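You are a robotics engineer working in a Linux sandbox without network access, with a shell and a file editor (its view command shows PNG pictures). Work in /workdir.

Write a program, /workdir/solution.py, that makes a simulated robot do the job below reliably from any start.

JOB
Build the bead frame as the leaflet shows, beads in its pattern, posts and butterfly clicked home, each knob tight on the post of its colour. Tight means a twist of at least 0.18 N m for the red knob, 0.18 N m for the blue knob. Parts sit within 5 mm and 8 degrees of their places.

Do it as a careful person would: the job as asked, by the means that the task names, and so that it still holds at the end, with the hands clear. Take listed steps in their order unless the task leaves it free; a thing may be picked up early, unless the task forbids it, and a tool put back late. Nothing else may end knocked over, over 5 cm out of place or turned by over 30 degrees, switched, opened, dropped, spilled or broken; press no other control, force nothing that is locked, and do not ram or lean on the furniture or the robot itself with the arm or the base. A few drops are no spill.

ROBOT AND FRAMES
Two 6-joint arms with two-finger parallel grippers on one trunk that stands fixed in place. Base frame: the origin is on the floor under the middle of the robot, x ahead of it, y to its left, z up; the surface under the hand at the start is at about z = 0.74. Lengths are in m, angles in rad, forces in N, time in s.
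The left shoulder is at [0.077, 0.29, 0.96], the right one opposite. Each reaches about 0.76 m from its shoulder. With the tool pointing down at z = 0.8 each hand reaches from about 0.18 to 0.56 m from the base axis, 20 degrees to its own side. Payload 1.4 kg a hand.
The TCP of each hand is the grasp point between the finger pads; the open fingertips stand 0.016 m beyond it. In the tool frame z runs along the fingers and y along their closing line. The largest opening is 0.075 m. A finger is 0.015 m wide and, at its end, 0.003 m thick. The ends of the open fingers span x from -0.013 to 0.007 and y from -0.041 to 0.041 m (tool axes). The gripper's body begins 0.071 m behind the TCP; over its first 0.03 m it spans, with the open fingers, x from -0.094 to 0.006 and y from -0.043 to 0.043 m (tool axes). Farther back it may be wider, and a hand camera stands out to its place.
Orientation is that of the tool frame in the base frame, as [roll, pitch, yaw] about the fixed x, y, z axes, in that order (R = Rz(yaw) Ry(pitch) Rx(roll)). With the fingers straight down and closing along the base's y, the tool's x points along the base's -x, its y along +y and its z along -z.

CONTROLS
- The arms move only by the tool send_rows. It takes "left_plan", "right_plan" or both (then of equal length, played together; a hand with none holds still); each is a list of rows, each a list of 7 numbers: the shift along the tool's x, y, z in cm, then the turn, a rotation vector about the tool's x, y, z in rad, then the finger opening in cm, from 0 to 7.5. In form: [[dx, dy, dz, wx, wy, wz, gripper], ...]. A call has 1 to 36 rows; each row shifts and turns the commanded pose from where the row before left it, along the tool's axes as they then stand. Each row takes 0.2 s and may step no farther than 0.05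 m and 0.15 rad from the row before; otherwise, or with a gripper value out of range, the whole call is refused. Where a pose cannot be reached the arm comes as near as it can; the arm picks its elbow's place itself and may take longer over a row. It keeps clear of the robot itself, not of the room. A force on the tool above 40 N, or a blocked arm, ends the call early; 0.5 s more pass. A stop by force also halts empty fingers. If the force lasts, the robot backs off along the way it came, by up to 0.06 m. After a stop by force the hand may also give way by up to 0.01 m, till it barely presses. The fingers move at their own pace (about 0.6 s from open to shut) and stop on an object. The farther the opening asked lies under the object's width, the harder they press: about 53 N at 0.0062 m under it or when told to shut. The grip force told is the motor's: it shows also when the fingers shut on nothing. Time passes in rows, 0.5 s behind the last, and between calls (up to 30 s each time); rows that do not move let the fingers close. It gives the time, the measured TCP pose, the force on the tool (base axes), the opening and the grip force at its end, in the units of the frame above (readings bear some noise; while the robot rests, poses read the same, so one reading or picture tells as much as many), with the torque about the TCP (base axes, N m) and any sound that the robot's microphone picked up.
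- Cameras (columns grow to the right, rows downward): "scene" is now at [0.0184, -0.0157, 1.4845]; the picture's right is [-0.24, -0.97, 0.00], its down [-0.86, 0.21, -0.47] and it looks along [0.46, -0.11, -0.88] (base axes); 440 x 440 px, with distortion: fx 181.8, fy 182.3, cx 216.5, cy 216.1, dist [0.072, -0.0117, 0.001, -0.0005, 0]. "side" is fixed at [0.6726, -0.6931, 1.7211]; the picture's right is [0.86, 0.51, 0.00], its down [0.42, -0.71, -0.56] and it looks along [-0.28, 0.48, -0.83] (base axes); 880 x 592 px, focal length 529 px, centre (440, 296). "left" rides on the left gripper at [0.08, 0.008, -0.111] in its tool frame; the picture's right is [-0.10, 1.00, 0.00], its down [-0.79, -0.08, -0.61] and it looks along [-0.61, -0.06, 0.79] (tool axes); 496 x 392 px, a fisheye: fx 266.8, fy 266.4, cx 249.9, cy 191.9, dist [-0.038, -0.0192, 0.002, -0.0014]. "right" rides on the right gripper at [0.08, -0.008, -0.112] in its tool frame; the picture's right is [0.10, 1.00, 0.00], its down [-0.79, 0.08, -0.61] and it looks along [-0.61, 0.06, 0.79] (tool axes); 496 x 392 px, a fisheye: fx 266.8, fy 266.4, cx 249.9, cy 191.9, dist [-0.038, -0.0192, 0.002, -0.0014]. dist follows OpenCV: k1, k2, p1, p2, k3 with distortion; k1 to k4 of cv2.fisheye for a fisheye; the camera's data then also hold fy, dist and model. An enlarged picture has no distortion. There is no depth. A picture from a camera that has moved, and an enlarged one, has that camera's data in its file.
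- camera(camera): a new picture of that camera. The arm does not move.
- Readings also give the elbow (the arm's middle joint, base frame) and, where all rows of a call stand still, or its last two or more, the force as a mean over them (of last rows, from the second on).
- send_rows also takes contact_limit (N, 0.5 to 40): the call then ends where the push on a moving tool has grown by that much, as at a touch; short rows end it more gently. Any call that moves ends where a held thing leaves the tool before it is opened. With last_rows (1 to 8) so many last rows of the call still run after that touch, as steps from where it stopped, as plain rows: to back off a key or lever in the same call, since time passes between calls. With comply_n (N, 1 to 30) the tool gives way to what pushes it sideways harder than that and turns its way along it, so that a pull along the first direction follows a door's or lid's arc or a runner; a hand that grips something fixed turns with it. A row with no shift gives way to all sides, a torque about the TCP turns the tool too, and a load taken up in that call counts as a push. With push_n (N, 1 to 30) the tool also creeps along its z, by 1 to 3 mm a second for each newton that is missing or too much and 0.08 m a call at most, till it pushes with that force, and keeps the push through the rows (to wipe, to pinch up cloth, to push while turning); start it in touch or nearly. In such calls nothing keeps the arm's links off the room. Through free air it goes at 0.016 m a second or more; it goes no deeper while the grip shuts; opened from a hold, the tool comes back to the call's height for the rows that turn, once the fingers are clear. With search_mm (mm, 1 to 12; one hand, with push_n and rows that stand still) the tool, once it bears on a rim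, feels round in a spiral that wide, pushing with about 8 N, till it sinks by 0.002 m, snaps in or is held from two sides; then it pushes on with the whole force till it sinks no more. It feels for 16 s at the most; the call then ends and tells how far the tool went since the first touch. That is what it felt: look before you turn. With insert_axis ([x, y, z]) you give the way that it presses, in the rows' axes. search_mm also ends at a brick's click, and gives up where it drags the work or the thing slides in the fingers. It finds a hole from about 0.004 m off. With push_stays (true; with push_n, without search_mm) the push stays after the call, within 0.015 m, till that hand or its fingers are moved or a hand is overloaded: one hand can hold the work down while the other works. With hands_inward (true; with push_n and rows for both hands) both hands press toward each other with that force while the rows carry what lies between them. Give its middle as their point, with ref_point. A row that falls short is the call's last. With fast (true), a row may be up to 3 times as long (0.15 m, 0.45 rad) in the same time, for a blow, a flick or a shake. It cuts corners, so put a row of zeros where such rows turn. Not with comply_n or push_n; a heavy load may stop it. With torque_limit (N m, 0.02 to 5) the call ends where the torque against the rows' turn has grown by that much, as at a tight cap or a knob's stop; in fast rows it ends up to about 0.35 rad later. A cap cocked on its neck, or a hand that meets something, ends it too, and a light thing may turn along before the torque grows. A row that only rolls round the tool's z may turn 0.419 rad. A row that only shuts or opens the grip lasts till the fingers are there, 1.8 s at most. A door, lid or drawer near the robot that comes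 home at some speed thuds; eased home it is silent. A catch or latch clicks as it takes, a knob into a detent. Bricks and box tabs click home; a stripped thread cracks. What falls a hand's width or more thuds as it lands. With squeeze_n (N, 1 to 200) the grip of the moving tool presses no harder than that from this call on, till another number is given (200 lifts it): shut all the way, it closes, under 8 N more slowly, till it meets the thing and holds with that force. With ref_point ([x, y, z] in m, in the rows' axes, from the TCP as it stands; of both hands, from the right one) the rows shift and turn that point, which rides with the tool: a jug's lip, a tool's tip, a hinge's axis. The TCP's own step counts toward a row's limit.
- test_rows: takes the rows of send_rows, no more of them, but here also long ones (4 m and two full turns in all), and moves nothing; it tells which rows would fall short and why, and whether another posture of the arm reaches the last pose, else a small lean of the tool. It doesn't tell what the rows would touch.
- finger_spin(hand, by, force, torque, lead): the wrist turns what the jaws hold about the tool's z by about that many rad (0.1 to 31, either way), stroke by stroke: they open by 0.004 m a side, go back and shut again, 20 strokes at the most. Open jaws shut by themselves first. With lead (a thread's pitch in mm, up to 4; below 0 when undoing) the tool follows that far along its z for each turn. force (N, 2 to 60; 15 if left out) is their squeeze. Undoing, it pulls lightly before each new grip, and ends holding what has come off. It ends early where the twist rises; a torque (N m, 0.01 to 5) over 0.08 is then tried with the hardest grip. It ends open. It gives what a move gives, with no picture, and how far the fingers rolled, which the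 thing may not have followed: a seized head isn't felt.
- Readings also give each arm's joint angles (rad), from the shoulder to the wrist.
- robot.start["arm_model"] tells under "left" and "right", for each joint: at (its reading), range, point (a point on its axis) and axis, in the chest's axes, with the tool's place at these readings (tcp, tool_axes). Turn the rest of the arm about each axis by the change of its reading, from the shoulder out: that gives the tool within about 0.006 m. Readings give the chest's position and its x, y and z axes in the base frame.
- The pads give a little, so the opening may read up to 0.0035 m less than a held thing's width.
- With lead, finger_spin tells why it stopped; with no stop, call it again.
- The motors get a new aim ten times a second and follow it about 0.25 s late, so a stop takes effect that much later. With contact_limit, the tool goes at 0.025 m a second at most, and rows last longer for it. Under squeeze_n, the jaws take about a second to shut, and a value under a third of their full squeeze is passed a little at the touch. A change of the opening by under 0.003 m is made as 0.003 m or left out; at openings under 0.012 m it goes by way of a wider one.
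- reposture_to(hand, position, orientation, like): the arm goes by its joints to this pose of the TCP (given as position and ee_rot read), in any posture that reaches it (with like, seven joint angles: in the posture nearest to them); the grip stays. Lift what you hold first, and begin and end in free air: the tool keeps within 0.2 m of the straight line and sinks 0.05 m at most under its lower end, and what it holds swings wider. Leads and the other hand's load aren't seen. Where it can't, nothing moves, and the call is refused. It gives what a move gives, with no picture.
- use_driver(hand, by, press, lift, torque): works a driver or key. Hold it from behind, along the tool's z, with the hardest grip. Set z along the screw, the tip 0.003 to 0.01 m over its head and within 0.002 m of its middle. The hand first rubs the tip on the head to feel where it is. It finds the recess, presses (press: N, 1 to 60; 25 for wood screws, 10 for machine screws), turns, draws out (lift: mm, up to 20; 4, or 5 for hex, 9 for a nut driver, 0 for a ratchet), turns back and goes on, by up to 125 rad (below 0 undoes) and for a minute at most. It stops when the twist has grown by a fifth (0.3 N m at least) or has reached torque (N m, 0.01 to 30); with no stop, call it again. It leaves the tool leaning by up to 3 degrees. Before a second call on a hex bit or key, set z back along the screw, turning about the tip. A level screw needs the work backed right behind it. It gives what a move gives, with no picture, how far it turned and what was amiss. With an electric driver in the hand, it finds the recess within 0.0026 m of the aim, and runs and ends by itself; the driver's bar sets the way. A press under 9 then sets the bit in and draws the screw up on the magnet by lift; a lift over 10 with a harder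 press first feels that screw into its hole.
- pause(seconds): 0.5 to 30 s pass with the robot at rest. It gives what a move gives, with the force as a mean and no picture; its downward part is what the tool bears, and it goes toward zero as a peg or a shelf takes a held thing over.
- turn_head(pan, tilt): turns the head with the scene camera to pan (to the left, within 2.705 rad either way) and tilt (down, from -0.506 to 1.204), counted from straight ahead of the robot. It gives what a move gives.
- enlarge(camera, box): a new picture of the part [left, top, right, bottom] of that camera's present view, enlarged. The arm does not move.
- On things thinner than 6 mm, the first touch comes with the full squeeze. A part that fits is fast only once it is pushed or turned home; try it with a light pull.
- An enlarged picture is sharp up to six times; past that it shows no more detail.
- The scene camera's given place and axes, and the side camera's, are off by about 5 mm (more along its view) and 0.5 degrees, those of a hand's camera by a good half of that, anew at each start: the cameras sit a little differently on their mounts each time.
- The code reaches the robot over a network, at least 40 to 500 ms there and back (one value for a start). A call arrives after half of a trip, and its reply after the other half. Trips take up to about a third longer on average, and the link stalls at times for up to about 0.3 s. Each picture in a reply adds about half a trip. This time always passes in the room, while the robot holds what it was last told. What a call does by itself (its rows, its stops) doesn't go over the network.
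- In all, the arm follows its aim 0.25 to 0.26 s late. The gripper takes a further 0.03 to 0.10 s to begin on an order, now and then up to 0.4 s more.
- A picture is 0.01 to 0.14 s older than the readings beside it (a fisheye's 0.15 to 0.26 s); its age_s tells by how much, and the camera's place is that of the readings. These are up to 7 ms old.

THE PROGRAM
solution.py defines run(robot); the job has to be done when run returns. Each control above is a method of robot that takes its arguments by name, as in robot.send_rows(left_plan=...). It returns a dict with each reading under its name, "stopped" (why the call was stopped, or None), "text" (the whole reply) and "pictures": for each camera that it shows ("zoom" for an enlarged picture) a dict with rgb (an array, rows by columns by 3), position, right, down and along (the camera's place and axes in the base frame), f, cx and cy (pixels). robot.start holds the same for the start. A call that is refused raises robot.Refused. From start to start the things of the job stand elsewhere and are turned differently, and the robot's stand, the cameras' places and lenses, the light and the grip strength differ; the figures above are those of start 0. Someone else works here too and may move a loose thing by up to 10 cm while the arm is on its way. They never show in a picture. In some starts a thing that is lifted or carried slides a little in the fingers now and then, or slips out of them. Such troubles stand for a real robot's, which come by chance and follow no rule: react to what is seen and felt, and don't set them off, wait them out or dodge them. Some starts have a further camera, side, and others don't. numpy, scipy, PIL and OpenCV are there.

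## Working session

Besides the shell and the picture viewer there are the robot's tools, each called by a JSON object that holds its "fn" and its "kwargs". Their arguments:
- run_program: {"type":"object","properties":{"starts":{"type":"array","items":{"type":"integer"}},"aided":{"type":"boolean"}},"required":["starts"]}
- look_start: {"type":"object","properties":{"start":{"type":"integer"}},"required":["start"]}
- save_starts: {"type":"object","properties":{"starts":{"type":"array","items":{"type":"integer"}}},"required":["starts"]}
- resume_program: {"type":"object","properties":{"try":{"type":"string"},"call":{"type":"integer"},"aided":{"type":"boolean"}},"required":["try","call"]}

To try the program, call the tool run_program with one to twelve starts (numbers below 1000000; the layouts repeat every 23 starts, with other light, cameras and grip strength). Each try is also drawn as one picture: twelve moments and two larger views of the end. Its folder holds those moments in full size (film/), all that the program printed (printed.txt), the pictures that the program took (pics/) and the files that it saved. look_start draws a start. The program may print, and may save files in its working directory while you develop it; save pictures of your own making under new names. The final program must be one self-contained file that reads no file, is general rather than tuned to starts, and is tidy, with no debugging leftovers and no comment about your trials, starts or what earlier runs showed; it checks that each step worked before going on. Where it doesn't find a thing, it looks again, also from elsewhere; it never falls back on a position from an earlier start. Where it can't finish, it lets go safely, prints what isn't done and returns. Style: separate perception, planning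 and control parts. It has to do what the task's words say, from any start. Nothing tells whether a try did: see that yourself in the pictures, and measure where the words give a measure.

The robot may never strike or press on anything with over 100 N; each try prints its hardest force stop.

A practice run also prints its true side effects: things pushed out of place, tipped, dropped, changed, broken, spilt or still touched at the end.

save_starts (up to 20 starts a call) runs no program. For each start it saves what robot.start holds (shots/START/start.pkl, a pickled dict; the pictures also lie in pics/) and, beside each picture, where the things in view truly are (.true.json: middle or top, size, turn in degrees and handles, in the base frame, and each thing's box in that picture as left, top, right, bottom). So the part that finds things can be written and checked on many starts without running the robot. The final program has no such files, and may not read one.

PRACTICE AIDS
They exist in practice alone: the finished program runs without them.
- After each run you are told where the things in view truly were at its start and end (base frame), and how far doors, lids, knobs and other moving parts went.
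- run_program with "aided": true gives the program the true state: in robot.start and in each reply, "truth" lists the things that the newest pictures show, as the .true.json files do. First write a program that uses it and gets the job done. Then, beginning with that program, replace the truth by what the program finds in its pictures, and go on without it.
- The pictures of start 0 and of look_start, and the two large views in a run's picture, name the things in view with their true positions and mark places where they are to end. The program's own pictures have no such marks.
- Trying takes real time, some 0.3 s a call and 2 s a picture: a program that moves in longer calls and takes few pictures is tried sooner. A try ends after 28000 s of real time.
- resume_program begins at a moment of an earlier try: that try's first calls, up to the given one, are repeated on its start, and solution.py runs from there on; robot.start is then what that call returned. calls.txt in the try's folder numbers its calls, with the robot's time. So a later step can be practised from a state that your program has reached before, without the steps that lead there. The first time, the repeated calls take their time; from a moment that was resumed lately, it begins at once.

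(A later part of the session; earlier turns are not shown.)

```bash
cd /workdir && wc -l src/*.py && ls runs | tail -5
```

```text
   144 src/a_geometry.py
   145 src/b_parts.py
   194 src/c_robot.py
   415 src/d_vision.py
   273 src/e_survey.py
   523 src/f_planning.py
   203 src/g_control.py
   413 src/h_workshop.py
   402 src/i_job.py
  2712 total
040_start124
040_start126
040_start127
040_start130
040_start132
```

```bash
cd /workdir && cat src/i_job.py
```

```text
# ======================================================================================
# The job.
# ======================================================================================

TWIST = 0.36                             # what a knob is tightened to: twice the twist asked for, as its reading is rough
BESIDE = 0.012                           # a part that has strayed so far on its way down has missed its place


class Aim:
    """A held part on its way down to its seat. The offset is what touches have taught."""

    def __init__(self, arm, base, step, seat):
        self.arm, self.base, self.step, self.seat, self.offset = arm, base, step, seat, np.zeros(3)

    def tool(self, height):
        """The tool's pose that holds the part so far above its seat."""
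        return frame(self.offset + Z * height) @ self.base.pose @ self.seat @ inverse(self.arm.load.pose)

    @property
    def miss(self):
        """From the seat to the part, at the end that goes in."""
        thing = self.arm.load.thing
        foot = thing.shape.centre * (1 - np.sign(self.seat[2, 2]))
        return apply(thing.pose, foot) - apply(self.base.pose @ self.seat, foot) - self.offset

    @property
    def wide(self):
        """The level miss, at the worse end of a long part."""
        turn_miss = difference(self.arm.pose, self.tool(0))[5]
        return np.linalg.norm(self.miss[:2]) + abs(turn_miss) * self.arm.load.thing.shape.corners[:, 0].max()

    @property
    def height(self):
        return self.miss[2]

    def learn(self, excess):
        """The part has touched while it seemed so much too high. Pictures leave most doubt along the line of sight."""
        sight = unit((self.arm.pose @ self.arm.model.mount)[:3, 3] - apply(self.base.pose @ self.seat, Z * 0))
        self.offset = np.clip(self.offset + sight * excess / max(sight[2], 0.4), -0.008, 0.008)


class Job(Workshop):
    def __init__(self, robot):
        super().__init__(robot)
        self.steps, self.done, self.site = [], 0, None

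    @property
    def mishaps(self):
        """Besides troubles and refusals: what a calculation raises when a picture gives it nothing to work on."""
        return Trouble, self.robot.Refused, ValueError, IndexError, np.linalg.LinAlgError, cv2.error

    def persist(self, action, *arguments, tries=6):
        """Does the action, recovering and beginning it again when it runs into trouble."""
        for attempt in range(tries):
            try:
                if attempt and self.base:
                    self.recover()
                return action(*arguments)
            except self.mishaps as trouble:
                log(traceback.format_exc() * (not isinstance(trouble, Trouble)))
                print(f"Trouble: {trouble}.")
        raise Trouble("the same step has failed again and again")

    def do(self):
        self.persist(self.survey, tries=3)
        self.steps = building_steps(self.pattern)
        self.persist(self.calibrate, 6)
        self.margin = 0.02
        self.persist(self.look_again)
        self.persist(self.set_up_base)
        self.persist(self.calibrate, 3)
        for step in self.steps:
            self.persist(self.build, step)
            self.done += 1

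    # ---- getting things ready ----

    def holder(self):
        return next((arm for arm in self.arms.values() if arm.load), None)

    def shift_thing(self, plan):
        if plan is None:
            raise Trouble("a thing that has to be moved is out of reach")
        self.put_down(self.take(plan), plan.end)

    def bring_nearer(self, loose, goal):
        """Moves one of the loose things to a place from which it is easier to bring to the goal."""
        for thing in loose:
            if plan := stopover(self.models, thing, self.others(thing), self.table, goal):
                return self.shift_thing(plan)
        if not any(self.draw_nearer(thing) for thing in loose if not in_stand(thing)):
            raise Trouble(f"no {loose[0].kind} is within reach")

    def empty_hand(self):
        """Puts what is held on a free place of the table."""
        arm = self.holder()
        if arm:
            load = arm.load
            self.check_load(arm)
            pose = resting_place(self.models, arm.hand, load, self.others(load.thing), self.table)
            if pose is None:
                raise Trouble(f"there is no place to put the {load.thing.kind}")
            self.put_down(arm, pose)

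    def set_up_base(self):
        """Clears a place where both hands can work from above, and puts the base there."""
        self.empty_hand()
        for _ in range(4):
            sites = building_sites(self.models, self.base, self.things, self.table)
            if not sites:
                break
            self.site, in_way = sites[0]
            if not in_way:
                return self.shift_thing(Planner(self.models, self.base, self.others(self.base)).transfer(Goal([self.site], 0.02)))
            for thing in in_way:
                goal = next(step for step in self.steps if step.kind == thing.kind).goal(self.site)
                self.shift_thing(stopover(self.models, thing, self.others(thing), self.table, goal, [Thing("base", self.site)]))
            self.look_again()
        raise Trouble("there is no room to build in")

    def fetch(self, step):
        """Gets a part for the step into a hand that can build it in."""
        goal, arm = step.goal(self.base.pose), self.holder()
        if arm and arm.load.thing.kind == step.kind and arm.load.failures < 3 and self.check_load(arm):
            if self.end_for(arm, goal) is not None:
                return arm
        self.empty_hand()
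        if not self.loose(step.kind):
            self.look_again()
        if not self.loose(step.kind):
            self.search(step.kind)
        for _ in range(4):
            loose = sorted(self.loose(step.kind), key=lambda thing: reaches(self.models, thing.centre).min())
            plans = [plan for thing in loose if (plan := Planner(self.models, thing, self.others(thing)).transfer(goal))]
            if plans:
                return self.take(min(plans, key=lambda plan: plan.cost))
            self.bring_nearer(loose, goal)
        raise Trouble(f"no {step.kind} can be brought to its place")

    # ---- aiming ----

    def end_for(self, arm, goal):
        load = arm.load
        return Planner(self.models, load.thing, self.others(load.thing)).best_end(arm.hand, inverse(load.pose), load.width, goal)

    def hover(self, arm, step):
        """Brings the load to above its place, and measures it and the frame."""
        for _ in range(2):
            end = self.end_for(arm, step.goal(self.base.pose))
            if end is None:
                raise Trouble(f"the {step.kind} sits too far askew in the hand")
            aim = Aim(arm, self.base, step, inverse(self.base.pose) @ end)
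            self.travel(arm, arm.model.solve(self.showing(aim)))
            if self.size_up(aim) < 0.012:
                break
        return aim

    def showing(self, aim):
        arm, tool = aim.arm, aim.tool(aim.step.depth + HOVER + 0.016)
        if aim.step.kind == "rail":
            return tool
        return showing_pose(self.room(arm), tool, arm.load, self.others(arm.load.thing), self.base.pose[:3, 1],
                            self.cameras.pose("scene"))

    def size_up(self, aim):
        """Measures the load and the frame, and tells how far the load has moved in the fingers."""
        load, before = aim.arm.load, aim.arm.load.pose
        self.check_load(aim.arm)
        sighted = self.sight(aim)
        if (load.thing.kind in STAND_DEPTH or not sighted) and (also := self.head_views(load.thing)):
            self.check_load(aim.arm, also=also)
        elif not sighted:
            raise Trouble("the frame is not where it was seen")
        return stray(load.thing.shape, load.pose, before)

    def sight(self, aim, just_seen=False):
        """Measures the frame under the load. The rail hides it from the hand's camera, so the head's looks at both."""
        if aim.step.kind == "rail":
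            return self.check_frame("scene", just_seen) and self.watch_load(aim.arm)
        return self.check_frame(aim.arm.hand, just_seen)

    def align(self, aim):
        """Sinks to just above the first touch, looking and correcting on the way."""
        arm, rise = aim.arm, aim.step.depth + HOVER
        arm.creep(aim.tool(rise + 0.010), aim.tool(rise + 0.006))
        for extra in (0.002, 0.0, -0.001, -0.002):
            self.sight(aim, True)
            log('  miss', mm(np.r_[aim.miss, difference(arm.pose, aim.tool(0))[3:]]))
            if extra <= 0 and aim.wide < (0.0015 if aim.step.slide else 0.0008):
                break
            arm.creep(aim.tool(rise + extra))

    def aim_at_rod(self, aim):
        """A rod leans a little in its hole; this aims a bead at its top."""
        rod = min((thing for thing in self.things if thing.kind == "rod"),
                  key=lambda thing: np.linalg.norm(thing.centre - (self.base.pose @ aim.seat)[:3, 3]))
        foot, top = sorted(apply(rod.pose, np.outer((0, ROD_LENGTH), Z)), key=lambda point: point[2])
        pose = self.examine(aim.arm.hand, rod, spread(rod.pose, [0.0003] * 3, (0.015, 0.015, 0.001), pivot=foot + Z * ROD_DEPTH / 2))
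        if pose is not None:
            aim.offset = np.clip(apply(pose @ inverse(rod.pose), top) - top, -0.004, 0.004) * (1, 1, 0)

    # ---- building in ----

    def bear_down(self, aim, height, force=5):
        """Sinks with a light push till the part goes no farther or is at this height."""
        for _ in range(5):
            before = aim.height
            aim.arm.press(force, rows=int(np.clip((before - height) / 0.002, 4, 16)))
            log('  bear', mm(np.r_[aim.miss, 0, 0, 0]))
            if before - aim.height < 0.001 or aim.wide > BESIDE or aim.height < height + 0.002 and aim.step.slide:
                break

    def draw_out(self, aim):
        aim.arm.glide(raised(aim.arm.pose, max(0.004, aim.step.depth + HOVER + 0.008 - aim.height)), step=0.008)

    def try_again(self, aim):
        """Lifts the load off and measures it anew; what touches have taught holds only if it has not moved."""
        self.draw_out(aim)
        aim.arm.glide(self.showing(aim))
        if self.size_up(aim) > 0.002:
            aim.offset = np.zeros(3)

    def plug_in(self, aim):
        """Sets a part into its hole, or over its stud, as far as a light push takes it."""
        arm, step = aim.arm, aim.step
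        inside = step.short + min(0.005, (step.depth - step.short) / 2)
        for attempt in range(4):
            self.align(aim)
            self.bear_down(aim, step.short - 0.002)
            touch = aim.height
            if touch > max(step.depth - 0.006, inside - 0.0008) and (attempt > 1 or not arm.load.thing.shape.tall):
                arm.press(8, 4)
                self.bear_down(aim, step.short - 0.002)
            if step.short + 0.003 < aim.height < step.depth - 0.006:
                self.bear_down(aim, step.short, 9)
            if aim.height < inside and aim.wide < BESIDE:
                return
            aim.learn(touch - step.depth + 0.0005)
            log('LEARNED', aim.offset * 1000)
            self.try_again(aim)
        raise Trouble(f"the {step.kind} does not go in")

    def thread_on(self, aim):
        """Puts a bead over its rod, and takes it down as far as the hand has room."""
        arm, step, load = aim.arm, aim.step, aim.arm.load
        for _ in range(4):
            self.aim_at_rod(aim)
            self.align(aim)
            self.bear_down(aim, step.depth - 0.016)
            if aim.height > step.depth - 0.010:
                arm.press(6, 6)
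                self.bear_down(aim, step.depth - 0.016)
            if aim.height < step.depth - 0.010 and aim.wide < BESIDE:
                break
            self.try_again(aim)
        else:
            raise Trouble(f"the {step.kind} does not go over the rod")
        planner = Planner(self.models, load.thing, self.others(load.thing))
        height = planner.descent(arm.hand, inverse(load.pose), load.width, self.base.pose @ aim.seat, step.goal(self.base.pose))[1]
        aim.offset = np.zeros(3)
        arm.glide(aim.tool(min(height, step.depth - 0.02) + 0.002), step=0.005, contact_limit=14)
        log('  release', mm(np.r_[aim.miss, 0, 0, 0]), height)

    def click_home(self, aim, snaps):
        """Pushes harder and harder till the part is heard to snap in."""
        arm, start = aim.arm, aim.arm.pose
        for force in (9, 13, 17, 21, 25, 30):
            if arm.snaps > snaps or np.linalg.norm(difference(arm.pose, start)[:2]) > 0.008:
                break
            arm.brace(force - 3)
            arm.press(force)
            log('  click', force, mm(np.r_[aim.miss, 0, 0, 0]))
        arm.brace(0)
        arm.press(1)
        if arm.snaps == snaps:
            raise Trouble(f"the {aim.step.kind} has not clicked home")

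    def set_in(self, step):
        """Fetches a part and puts it in its place; a knob is left on the start of its thread, still in the fingers."""
        arm = self.fetch(step)
        aim, snaps = self.hover(arm, step), arm.snaps
        try:
            (self.thread_on if step.slide else self.plug_in)(aim)
            if step.kind.endswith(("post", "butterfly")):
                self.click_home(aim, snaps)
        except Trouble:
            arm.load.failures += 1
            if arm.width > arm.load.width - 0.008:
                self.draw_out(aim)
            raise
        step.part = arm.load.thing
        step.part.seat = raised(aim.seat, step.short * step.kind.endswith("knob"))
        self.set_base(self.base.pose)
        if step.kind.endswith("knob"):
            arm.load = None
        else:
            self.let_go(arm)
        return arm

    def grip_knob(self, arm, knob):
        """Shuts the fingers on a knob on its stud, with the wrist wound back for a stroke."""
        arm.fingers(0.050)
        if np.linalg.norm(arm.pose[:3, 3] - knob.centre) > 0.03:
            tools = about_knob(knob, np.arange(0, 360, 10) * DEG)
            tool = tools[np.argmax(arm.model.slack(arm.model.solve(tools)))]
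            self.travel(arm, arm.model.solve(raised(tool, 0.03)))
            self.follow_knob(arm, knob)
            arm.creep(*between(arm.pose, stroke(arm.model, knob, arm.pose, 1)[0], 3))
        arm.glide(*stroke(arm.model, knob, arm.pose, 1)[::2], swing=0.14)
        self.follow_knob(arm, knob)
        arm.creep(stroke(arm.model, knob, arm.pose, 1)[0])
        arm.fingers(0)

    def follow_knob(self, arm, knob):
        """Measures how far down the knob has come, and where it has taken the frame."""
        pose = self.examine(arm.hand, knob, spread(knob.pose, [0.003] * 3, (0.006, 0.006, 0.3), pivot=knob.centre))
        if pose is None:
            raise Trouble(f"the {knob.kind} is not to be seen on its stud")
        knob.seat = flat(*knob.seat[:2, 3], heading(inverse(self.base.pose) @ pose), pose[2, 3] - self.base.pose[2, 3])
        self.set_base(shift(*(pose - knob.pose)[:2, 3]) @ self.base.pose)

    def tighten(self, arm, tools, drag):
        """Turns through a stroke in small steps; true as soon as the twist has got high enough."""
        twists = [0.0]
        for tool in tools[1:]:
            twists.append(arm.glide(tool, swing=0.14)[arm.hand + "_moment"][2] - drag)
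            if np.mean(twists[-2:]) > TWIST:
                break
        log('  twists', np.round(twists, 2))
        return np.mean(twists[-2:]) > TWIST

    def screw_tight(self, arm, step):
        """Turns the knob down in long strokes, and from near its seat on in small steps till it is tight."""
        knob, drags, resists = step.part, [0.08], False
        for number in range(24):
            if number or arm.opening:
                self.grip_knob(arm, knob)
            height, tools = knob.seat[2, 3] - step.seat[2, 3], stroke(arm.model, knob, arm.pose, -1)[::2]
            log('  stroke', round(height * 1000, 2), resists, drags[-1])
            if height > 0.0035 and not resists:
                push = {"push_n": 3} if height > step.short - 0.002 else {}
                reply = arm.glide(*tools, swing=0.14, torque_limit=0.4, **push)
                drags.append(reply[arm.hand + "_moment"][2])
                resists = bool(reply["stopped"]) or drags[-1] > 0.28
            elif self.tighten(arm, tools, np.clip(np.median(drags), 0.04, 0.15)):
                arm.fingers(0.050)
                self.back_away(arm, 0.03)
                knob.seat = frame(step.seat[:3, 3], knob.seat[:3, :3])
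                return
            else:
                resists = False
        raise Trouble(f"the {knob.kind} does not get tight")

    def build(self, step):
        """Does one step of the leaflet, or what is left of it after a mishap."""
        if step is self.steps[0] and not step.part and stray(self.base.shape, self.base.pose, self.site) > 0.03:
            self.set_up_base()
        if step.part and sum(thing.kind == step.kind for thing in self.things) < KIT[step.kind]:
            self.things.append(step.part)
        if step.part in self.things:
            arm = min(self.arms.values(), key=lambda arm: arm.model.reach(step.part.centre))
        else:
            arm = self.set_in(step)
        try:
            if step.kind.endswith("knob"):
                self.screw_tight(arm, step)
            self.inspect(arm, step)
        except Trouble:
            self.things.remove(step.part)
            raise

    def inspect(self, arm, step):
        """Looks whether the part, now let go, sits in its place."""
        part = step.part
        for _ in self.viewpoints(arm, part, 3):
            if self.check_frame(arm.hand) and self.find_again(arm, part):
                off = part.centre - apply(self.base.pose @ step.seat, part.shape.centre)
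                log('RESULT', part.kind, mm(np.r_[off, 0, 0, 0]))
                self.set_base(self.base.pose)
                sight = unit(part.centre - self.cameras.pose(arm.hand)[:3, 3])
                if np.linalg.norm(off - 0.5 * sight * (off @ sight)) < 0.005:
                    return
        raise Trouble(f"the {part.kind} is not in its place")

    def wind_up(self):
        """Leaves the hands empty and clear, and says what is left to do."""
        for action in [self.empty_hand] + [functools.partial(self.park, arm) for arm in self.arms.values()]:
            try:
                action()
            except self.mishaps as trouble:
                print(f"Trouble: {trouble}.")
        left = [step.kind for step in self.steps[self.done:]] if self.steps else ["everything"]
        print("Not built in: " + ", ".join(left) + "." if left else "The bead frame is built.")


def run(robot):
    job = Job(robot)
    try:
        job.do()
    except Trouble as trouble:
        print(f"Giving up: {trouble}.")
    job.wind_up()
```

```bash
cd /workdir && cat src/h_workshop.py
```

```text
# ======================================================================================
# The workshop: the looks and moves that every step is made of.
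# ======================================================================================

ASTRAY = 0.02                            # a thing found farther than this from where it was seen needs a new plan


def box_corners(low, high):
    return np.array(list(itertools.product(*zip(low, high))), float)


def corners_of(thing):
    return apply(thing.pose, np.vstack([solid.bounds for solid in thing.shape.solids]))


def stray(shape, a, b):
    """How far the shape's farthest point moves from one pose to the other."""
    return np.linalg.norm(apply(a, shape.corners) - apply(b, shape.corners), axis=1).max()


def nearest_twin(thing, pose):
    """The turn that leaves the thing looking the same and brings it nearest to the pose."""
    twins = thing.shape.twins
    if thing.shape.order > 4:
        twins = twins[::thing.shape.order]
        rest = inverse(thing.pose)[None] @ pose
        twins = np.array([twin @ turn(Z * heading(inverse(twin) @ rest[0])) for twin in twins])
    return min(twins, key=lambda twin: gap(thing.pose @ twin, pose)[1])


class Workshop:
    """Knows what is where on the table, and handles single things."""

    def __init__(self, robot):
        self.robot = robot
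        self.arms = {hand: Arm(robot, hand) for hand in SIDES}
        self.models = {hand: arm.model for hand, arm in self.arms.items()}
        self.cameras = Cameras(robot, self.arms)
        self.things, self.table, self.base, self.pattern, self.leaflet_seen = [], None, None, None, None
        self.margin = 0.035

    def others(self, *things):
        return [thing for thing in self.things if thing not in things]

    def loose(self, kind):
        return [thing for thing in self.things if thing.kind == kind and thing.seat is None]

    def room(self, arm, margin=None):
        things = self.others(arm.load.thing) if arm.load else self.things
        load = arm.load and (arm.load.thing, arm.load.pose)
        return Room(arm.model, things, max(arm.width, arm.opening), load, margin or self.margin)

    # ---- moving ----

    def go(self, arm, joints):
        """Moves to a posture by a roomy way; failing that, it first edges out of where it is, then takes a narrow way."""
        route = self.room(arm).path(arm.joints, joints)
        if route is None and self.back_away(arm, 0.0, self.margin):
            route = self.room(arm).path(arm.joints, joints)
        for margin in (0.012, 0.005):
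            route = self.room(arm, margin).path(arm.joints, joints) if route is None else route
        if route is None:
            raise Trouble(f"there is no clear way for the {arm.hand} arm")
        arm.follow(route)

    def travel(self, arm, joints):
        """Moves one arm through the open, with the other out of its way."""
        for other in self.arms.values():
            if other is not arm:
                self.park(other)
        self.go(arm, joints)

    def park(self, arm):
        """Takes the arm out of the head's view; a load stays over the table."""
        if arm.load:
            self.go(arm, WAITING)
        elif not arm.parked:
            self.go(arm, PARKED)

    def set_fingers(self, arm, opening):
        """Opens or shuts empty fingers, at a place where nothing is in their way."""
        rooms = [Room(arm.model, self.things, width) for width in np.linspace(arm.width, opening, 5)]
        if min(room.clearance(arm.joints[None])[0] for room in rooms) < 0.007:
            self.travel(arm, WAITING)
        arm.fingers(opening)

    def back_away(self, arm, least=0.01, roomy=ROOMY):
        way = self.room(arm).way_out(arm.pose, least, roomy)
        if way is not None:
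            arm.glide(way)
        return way is not None

    # ---- looking ----

    def view_from_above(self):
        for arm in self.arms.values():
            self.park(arm)
        tiles = [box_corners((x, y, TABLE), (x + 0.42, y + 0.42, TABLE)) for x in (0.1, 0.5) for y in (-1.0, -0.6, -0.2, 0.2)]
        return top_view([self.cameras.look("scene", tile, 0.01) for tile in tiles])

    def read_leaflet(self):
        tiles = [box_corners((0.6, y, TABLE), (0.8, y + 0.6, TABLE + 0.3)) for y in (-0.75, -0.2)]
        axes = LOOKING_DOWN @ turn(X * 50 * DEG)[:3, :3]
        pose, _ = find_leaflet(stitch([self.cameras.look("scene", tile) for tile in tiles], axes, 600, (450, 220), (850, 420)))
        halves = [apply(pose @ SHEET_POSE, box_corners((0, y, 0), (0, y + SHEET[0] / 2, SHEET[1]))) for y in (-SHEET[0] / 2, 0)]
        views = [self.cameras.look("scene", half, 0.02) for half in halves]
        return read_pattern(stitch(views, axes, 1000, (750, 350), (1400, 700)), pose)

    def survey(self):
        """Reads the leaflet, and finds the table and what lies on it."""
        for arm in self.arms.values():
            if not arm.parked:
                arm.follow(np.array([arm.joints, np.r_[arm.joints[0], PARKED[1:]], PARKED]))
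        for pan, tilt in ((0.0, 0.85), (0.25, 0.7), (-0.3, 0.7), HEAD):
            self.cameras.turn_head(pan, tilt)
            self.pattern, pose = self.read_leaflet()
            if self.pattern:
                break
        self.cameras.turn_head(*HEAD)
        top = self.view_from_above()
        self.table = find_table(top)
        self.leaflet_seen = level(pose)
        self.things = find_kit(top, [Thing("leaflet", self.leaflet_seen)], self.table)
        if not self.pattern or not self.loose("base"):
            raise Trouble("the leaflet's pattern or the base is not to be made out")
        self.base = self.loose("base")[0]

    def look_again(self):
        """Finds the frame anew, and the loose things that have left their places."""
        top, leaflet = self.view_from_above(), self.loose("leaflet")[0]
        correction = self.cameras.pose("scene") @ inverse(self.cameras.head)
        leaflet.pose = grounded(correction @ self.leaflet_seen, self.leaflet_seen, leaflet.shape, top.eye)
        held = [arm.load.thing for arm in self.arms.values() if arm.load]
        built = [thing for thing in self.things if thing.seat is not None]
        kept = [thing for thing in self.others(self.base, *built)
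                if thing is leaflet or thing in held or still_there(top, thing, self.others(thing))]
        if self.base not in held:
            pose = find_frame(top, self.frame_solids(built), self.base.pose, kept, self.table)
            if pose is None:
                raise Trouble("the frame is not to be found")
            self.set_base(pose)
        self.things = find_kit(top, kept + [self.base] + built, self.table, fallen=True)

    def search(self, kind):
        """Looks for a missing part with the hands' cameras, stretch by stretch, first where the head sees least."""
        points, bodies = map_points(TABLE + 0.015)[::10, ::10].reshape(-1, 3), bodies_of(self.things)
        free = np.min([solid.distance(apply(inverse(pose), points)) for pose, solid in bodies], axis=0) > 0.01
        points = points[free & on_table(points, self.table) & (reaches(self.models, points).min(1) < 0.75)]
        unseen = np.where(hidden(self.cameras.pose("scene")[:3, 3], points, bodies), 1, 0.05)
        near = np.linalg.norm(points[:, None] - points, axis=2) < 0.12
        for _ in range(14):
            middle = np.argmax(near @ unseen)
            arm = min(self.arms.values(), key=lambda arm: arm.model.reach(points[middle]))
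            sought = points[near[middle] & (unseen > 0.3 * unseen[near[middle]].max())]
            for joints in lookouts(self.room(arm), sought, self.things, 1, 0.35):
                if self.room(arm).path(arm.joints, joints) is not None:
                    self.travel(arm, joints)
                    view = self.cameras.look(arm.hand, sought, 0.1)
                    if found := find_kind(view, kind, 1, self.things, self.table, fallen=True):
                        self.things += found
                        return
                    unseen[(sample(view.valid, view.pixels(points)) > 0.99) & ~hidden(view.eye, points, bodies + view.blinds)] *= 0.02
            unseen[near[middle]] *= 0.4
        raise Trouble(f"no {kind} is to be found")

    def calibrate(self, count):
        """Shows the base to all cameras, to learn how the arms and the cameras truly stand."""
        base, calibration = self.base, self.cameras.calibration
        others = bodies_of(self.others(base))
        for arm in self.arms.values():
            self.park(arm)
        overview = self.cameras.look("scene", corners_of(base), 0.02)
        first = fit_outline([overview], base.shape.solids, base.pose, spread(base.pose, [0.01] * 3, [0.03] * 3), others)
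        if first.support < 0.5:
            raise Trouble("the base is not where it was seen")
        calibration.new_place(base.pose)
        calibration.add("scene", overview, first)

        def unmoved():
            again = self.cameras.look("scene", corners_of(base), 0.02)
            pose = again.pose @ inverse(overview.pose) @ first.pose
            fit = fit_outline([again], base.shape.solids, pose, spread(pose, [0.0003] * 3, [0.001] * 3), others, 2.0)
            log('  unmoved', round(fit.merit, 2), round(first.merit, 2), fit.seen)
            return fit.seen > 60 and fit.merit > 0.8 * first.merit

        for arm in self.arms.values():
            todo = lookouts(self.room(arm), apply(base.pose, base.shape.skin[::25]), self.others(base), count)
            while todo:
                joints = todo.pop(int(np.argmin([np.abs(joints - arm.joints).max() for joints in todo])))
                if self.room(arm).path(arm.joints, joints) is None:
                    continue
                self.travel(arm, joints)
                view = self.cameras.look(arm.hand, corners_of(base), 0.04)
                if not unmoved():
                    self.park(arm)
                    if not unmoved():
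                        raise Trouble("the base has been moved")
                doubt = spread(base.pose, [0.012] * 3, [0.05] * 3, pivot=view.eye)
                start = rough_match(view, base.shape.solids, base.pose, doubt, others)
                fit = fit_outline([view], base.shape.solids, base.pose, doubt, others, 16.0, start)
                if fit.support > 0.5:
                    calibration.add(arm.hand, view, fit)
                    base.pose = calibration.solve()

    def measure(self, name, solids, pose, others, doubts, turns=(0,), also=()):
        """Fits solids to a new view, within the first of the doubts that will do, and then to close-ups if it is coarse.

        also holds views from other cameras that count as well.
        """
        corners = apply(pose, np.vstack([solid.bounds for solid in solids]))
        view, best = self.cameras.look(name, corners, 0.014), None
        for doubt in doubts:
            fit = locate([view, *also], solids, pose, doubt, others, turns)
            if best is None or fit.merit > (best[0].merit + 1) / 2 or fit.support > 0.5 > best[0].support:
                best = fit, doubt
            if best[0].merit > 0.85:
                break
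        fit, doubt = best
        if fit.support < 0.5 or fit.seen < 15:
            return None
        if view.focal < 1.8 * self.cameras.lenses[name]["f"]:
            return self.refine(name, solids, pose, others, doubt, fit.pose, fit.pose, also)
        return fit.pose

    def refine(self, name, solids, pose, others, doubt, start, otherwise=None, also=()):
        views = self.cameras.close_ups(name, [(start, solid) for solid in solids], others)
        fit = views and fit_outline([*views, *also], solids, pose, doubt, others, 8.0, start)
        return fit.pose if fit and fit.support > 0.55 else otherwise

    def examine(self, name, thing, *doubts, also=()):
        """The thing's pose in a new view of the place where it should be, or None."""
        turns = np.array([0, 1, -1]) * 15 * DEG if "knob" in thing.kind else (0,)
        pose = self.measure(name, thing.shape.details, thing.pose, bodies_of(self.others(thing)), doubts, turns, also)
        return None if pose is None else pose @ nearest_twin(Thing(thing.kind, pose), thing.pose)

    def find_again(self, arm, thing):
        """Measures a resting thing with the hand's camera; false if it is not seen about where it was."""
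        tilt = 0.05 if thing.kind in STAND_DEPTH else 0.01
        if thing.seat is None and not in_stand(thing):
            thing.pose = raised(thing.pose, TABLE - apply(thing.pose, thing.shape.corners)[:, 2].min())
        pose = self.examine(arm.hand, thing, spread(thing.pose, (0.003, 0.003, 0.002), (0.006, 0.006, 0.06), pivot=thing.centre),
                            spread(thing.pose, (0.007, 0.007, 0.003), (tilt, tilt, 0.2), pivot=thing.centre))
        if pose is not None:
            thing.pose = pose
        return pose is not None

    def viewpoints(self, arm, thing, count=2):
        """Pauses where the arm is, and then at further places from which its camera sees the thing."""
        if not arm.parked:
            yield
        points = apply(thing.pose, thing.shape.skin[::len(thing.shape.skin) // 40 + 1])
        for joints in lookouts(self.room(arm), points, self.others(thing), count, 0.3):
            if self.room(arm).path(arm.joints, joints) is not None:
                self.travel(arm, joints)
                yield

    def check_load(self, arm, also=()):
        """Measures how the load sits between the fingers."""
        load, tool = arm.load, arm.pose
        pose = self.examine(arm.hand, load.thing, *(
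            spread(load.thing.pose, (slide, 0.001, 0.7 * slide), (0.008, 10 * slide, 0.008), tool[:3, :3], tool[:3, 3])
            for slide in (0.002, 0.006, 0.015)), also=also)
        if pose is not None:
            load.thing.pose, load.pose = pose, inverse(arm.pose) @ pose
        return pose is not None

    def hangs(self, arm, stand, height):
        """Whether the stand is seen so far above the table rather than on it."""
        view = self.cameras.look(arm.hand, corners_of(stand), 0.02)
        others = [(arm.load.thing.pose, solid) for solid in arm.load.thing.shape.solids]
        resting, hanging = (locate([view], stand.shape.solids, pose, spread(pose, [0.003] * 3, [tilt] * 3, pivot=arm.pose[:3, 3]), others)
                            for pose, tilt in ((stand.pose, 0.01), (raised(stand.pose, height), 0.05)))
        return hanging.pose[2, 3] > TABLE + 0.012 and hanging.merit > max(0.55, resting.merit + 0.15)

    def head_views(self, thing):
        """A view of the thing from the head, set right by the frame that it also shows; none if that is hidden."""
        view = self.cameras.look("scene", np.vstack([corners_of(thing), corners_of(self.base)]), 0.01)
        doubt = spread(self.base.pose, [0.003] * 3, [0.003] * 3)
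        fit = fit_outline([view], self.base.shape.solids, self.base.pose, doubt, bodies_of(self.others(self.base)))
        log('  head view', mm(difference(fit.pose, self.base.pose)), round(fit.support, 2), fit.seen)
        view.pose = self.base.pose @ inverse(fit.pose) @ view.pose
        return [view] if fit.support > 0.6 and fit.seen > 60 else []

    def watch_load(self, arm):
        """Measures with the head's camera where a long load is, at the height that the arm gives it."""
        load = arm.load
        pose = self.examine("scene", load.thing, spread(load.thing.pose, (0.003, 0.003, 0.0005), (0.003, 0.003, 0.02)))
        if pose is not None:
            load.thing.pose, load.pose = pose, inverse(arm.pose) @ pose
        return pose is not None

    def set_base(self, pose):
        self.base.pose = pose
        for thing in self.things:
            if thing.seat is not None:
                thing.pose = pose @ thing.seat

    def frame_solids(self, parts):
        return self.base.shape.solids + [Solid(apply(thing.seat, solid.corners), solid.colour)
                                         for thing in parts for solid in thing.shape.details]

    def check_frame(self, name, just_seen=False):
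        """Measures the base, with the posts and the rail if they are on it."""
        firm = [thing for thing in self.things if thing.seat is not None and thing.kind.endswith(("post", "rail"))]
        solids = self.frame_solids(firm)
        others, guess = bodies_of(self.others(self.base, *firm)), level(self.base.pose)
        doubt = spread(guess, (0.004, 0.004, 0.002), (0.006, 0.006, 0.015))
        pose = self.refine(name, solids, guess, others, doubt, self.base.pose) if just_seen else None
        if pose is None:
            pose = self.measure(name, solids, guess, others, [doubt])
        if pose is not None:
            self.set_base(pose)
        return pose is not None

    # ---- handling ----

    def take(self, plan):
        """Comes up to the thing, looking twice whether it is still there, and lifts it."""
        arm, thing, seen = self.arms[plan.hand], plan.thing, plan.thing.centre
        self.set_fingers(arm, opening_for(plan.width))
        room, tool = self.room(arm), thing.pose @ plan.grasp
        stops = [inverse(tool) @ stop for least in (0.065, 0.03) if (stop := room.way_out(tool, least)) is not None]
        if not stops:
            raise Trouble(f"there is no way in to the {thing.kind}")
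        self.travel(arm, arm.model.solve(tool @ stops[0]))
        found = self.find_again(arm, thing)
        if found and len(stops) > 1 and np.linalg.norm(thing.centre - seen) < ASTRAY:
            arm.creep(thing.pose @ plan.grasp @ stops[1])
            found = self.find_again(arm, thing)
        if not found or np.linalg.norm(thing.centre - seen) > ASTRAY:
            thing.failed_grasps.append(plan.grasp)
            raise Trouble(f"the {thing.kind} is not where it was seen")
        tool = thing.pose @ plan.grasp
        arm.creep(*between(tool @ stops[-1], tool, 4))
        arm.fingers(0)
        if abs(arm.width + 0.0015 - plan.width) > 0.005:
            thing.failed_grasps.append(plan.grasp)
            raise Trouble(f"the {arm.hand} hand has missed the {thing.kind}")
        arm.load = Load(thing, inverse(tool) @ thing.pose, plan.width)
        self.lift(arm, tool)
        return arm

    def lift(self, arm, tool):
        """Lifts what the hand has just gripped; if it sticks in its stand, both are set down again."""
        thing = arm.load.thing
        stands = [stand for stand in self.loose("stand") if overlaps(thing, [stand], 0.002)]
        lifted = raised(tool, lift_height(thing))
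        arm.glide(*between(tool, lifted, 4))
        if gap(arm.pose, lifted)[0] > 0.008:
            arm.creep(lifted, lifted)
        if stands and self.hangs(arm, stands[0], (arm.pose - tool)[2, 3]):
            arm.glide(tool, step=0.006)
            thing.failed_grasps.append(inverse(arm.load.pose))
            self.let_go(arm)
            raise Trouble(f"the {thing.kind} sticks in its stand")

    def let_go(self, arm):
        """Opens the fingers a little and backs away."""
        load, arm.load = arm.load, None
        arm.fingers(opening_for(load.width, 0.005))
        self.back_away(arm, 0.03)
        return load.thing

    def put_down(self, arm, pose):
        self.travel(arm, arm.model.solve(raised(pose, 0.028) @ inverse(arm.load.pose)))
        self.check_load(arm)
        tool = pose @ inverse(arm.load.pose)
        lowest = min(apply(tool, solid.corners)[:, 2].min() for solid in gripper_solids(arm.width) + camera_solids(arm.hand))
        tool = raised(tool, max(-0.002, TABLE + 0.001 - lowest))
        arm.creep(raised(tool, 0.018), raised(tool, 0.010))
        arm.glide(tool, step=0.005)
        arm.fingers(opening_for(arm.load.width, 0.0015))
        self.robot.pause(seconds=1)
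        thing = self.let_go(arm)
        thing.pose = pose
        if not any(self.find_again(arm, thing) for _ in self.viewpoints(arm, thing, 1)):
            raise Trouble(f"the {thing.kind} has not stayed where it was put")

    def draw_nearer(self, thing):
        """Rakes a thing over the table with the fingertips hooked over its far rim; false if even they cannot get there."""
        for _ in range(3):
            plan, seen = rake(self.models, thing, self.others(thing)), thing.centre
            if plan is None:
                return False
            arm, tools = self.arms[plan[0]], plan[1]
            self.set_fingers(arm, 0)
            self.travel(arm, arm.model.solve(raised(tools[0], 0.03)))
            if not self.find_again(arm, thing):
                raise Trouble(f"the {thing.kind} is not where it was seen")
            if np.linalg.norm(thing.centre - seen) < 0.004:
                break
        tools = frame(thing.centre - seen) @ tools
        log('  rake', thing.kind, thing.centre.round(3), round(np.arccos(-tools[0, 2, 2]) / DEG), apply(tools[0], Z * FINGERTIP) - thing.centre)
        arm.creep(*(raised(tools[0], height) for height in (0.02, 0.013, 0.006, 0)), *tools[1:])
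        arm.glide(raised(tools[-1], 0.03))
        rim = np.linalg.norm(apply(thing.pose, thing.shape.corners)[:, :2] - thing.centre[:2], axis=1).max()
        way = (apply(tools[-1], Z * FINGERTIP) - thing.centre)[:2]
        thing.pose = shift(*(way + unit(way) * (rim + 0.008))) @ thing.pose
        if not self.find_again(arm, thing):
            raise Trouble(f"the {thing.kind} has not come along")
        return True

    def recover(self):
        """Gets the hands clear after a mishap, and looks at the table anew."""
        for arm in self.arms.values():
            if arm.load and arm.width < arm.load.width - 0.008:
                self.things.remove(arm.load.thing)
                arm.load = None
            if not arm.parked:
                if not arm.load and arm.opening == 0:
                    arm.fingers(opening_for(arm.width, 0.006))
                self.back_away(arm, 0.0)
        self.look_again()
```

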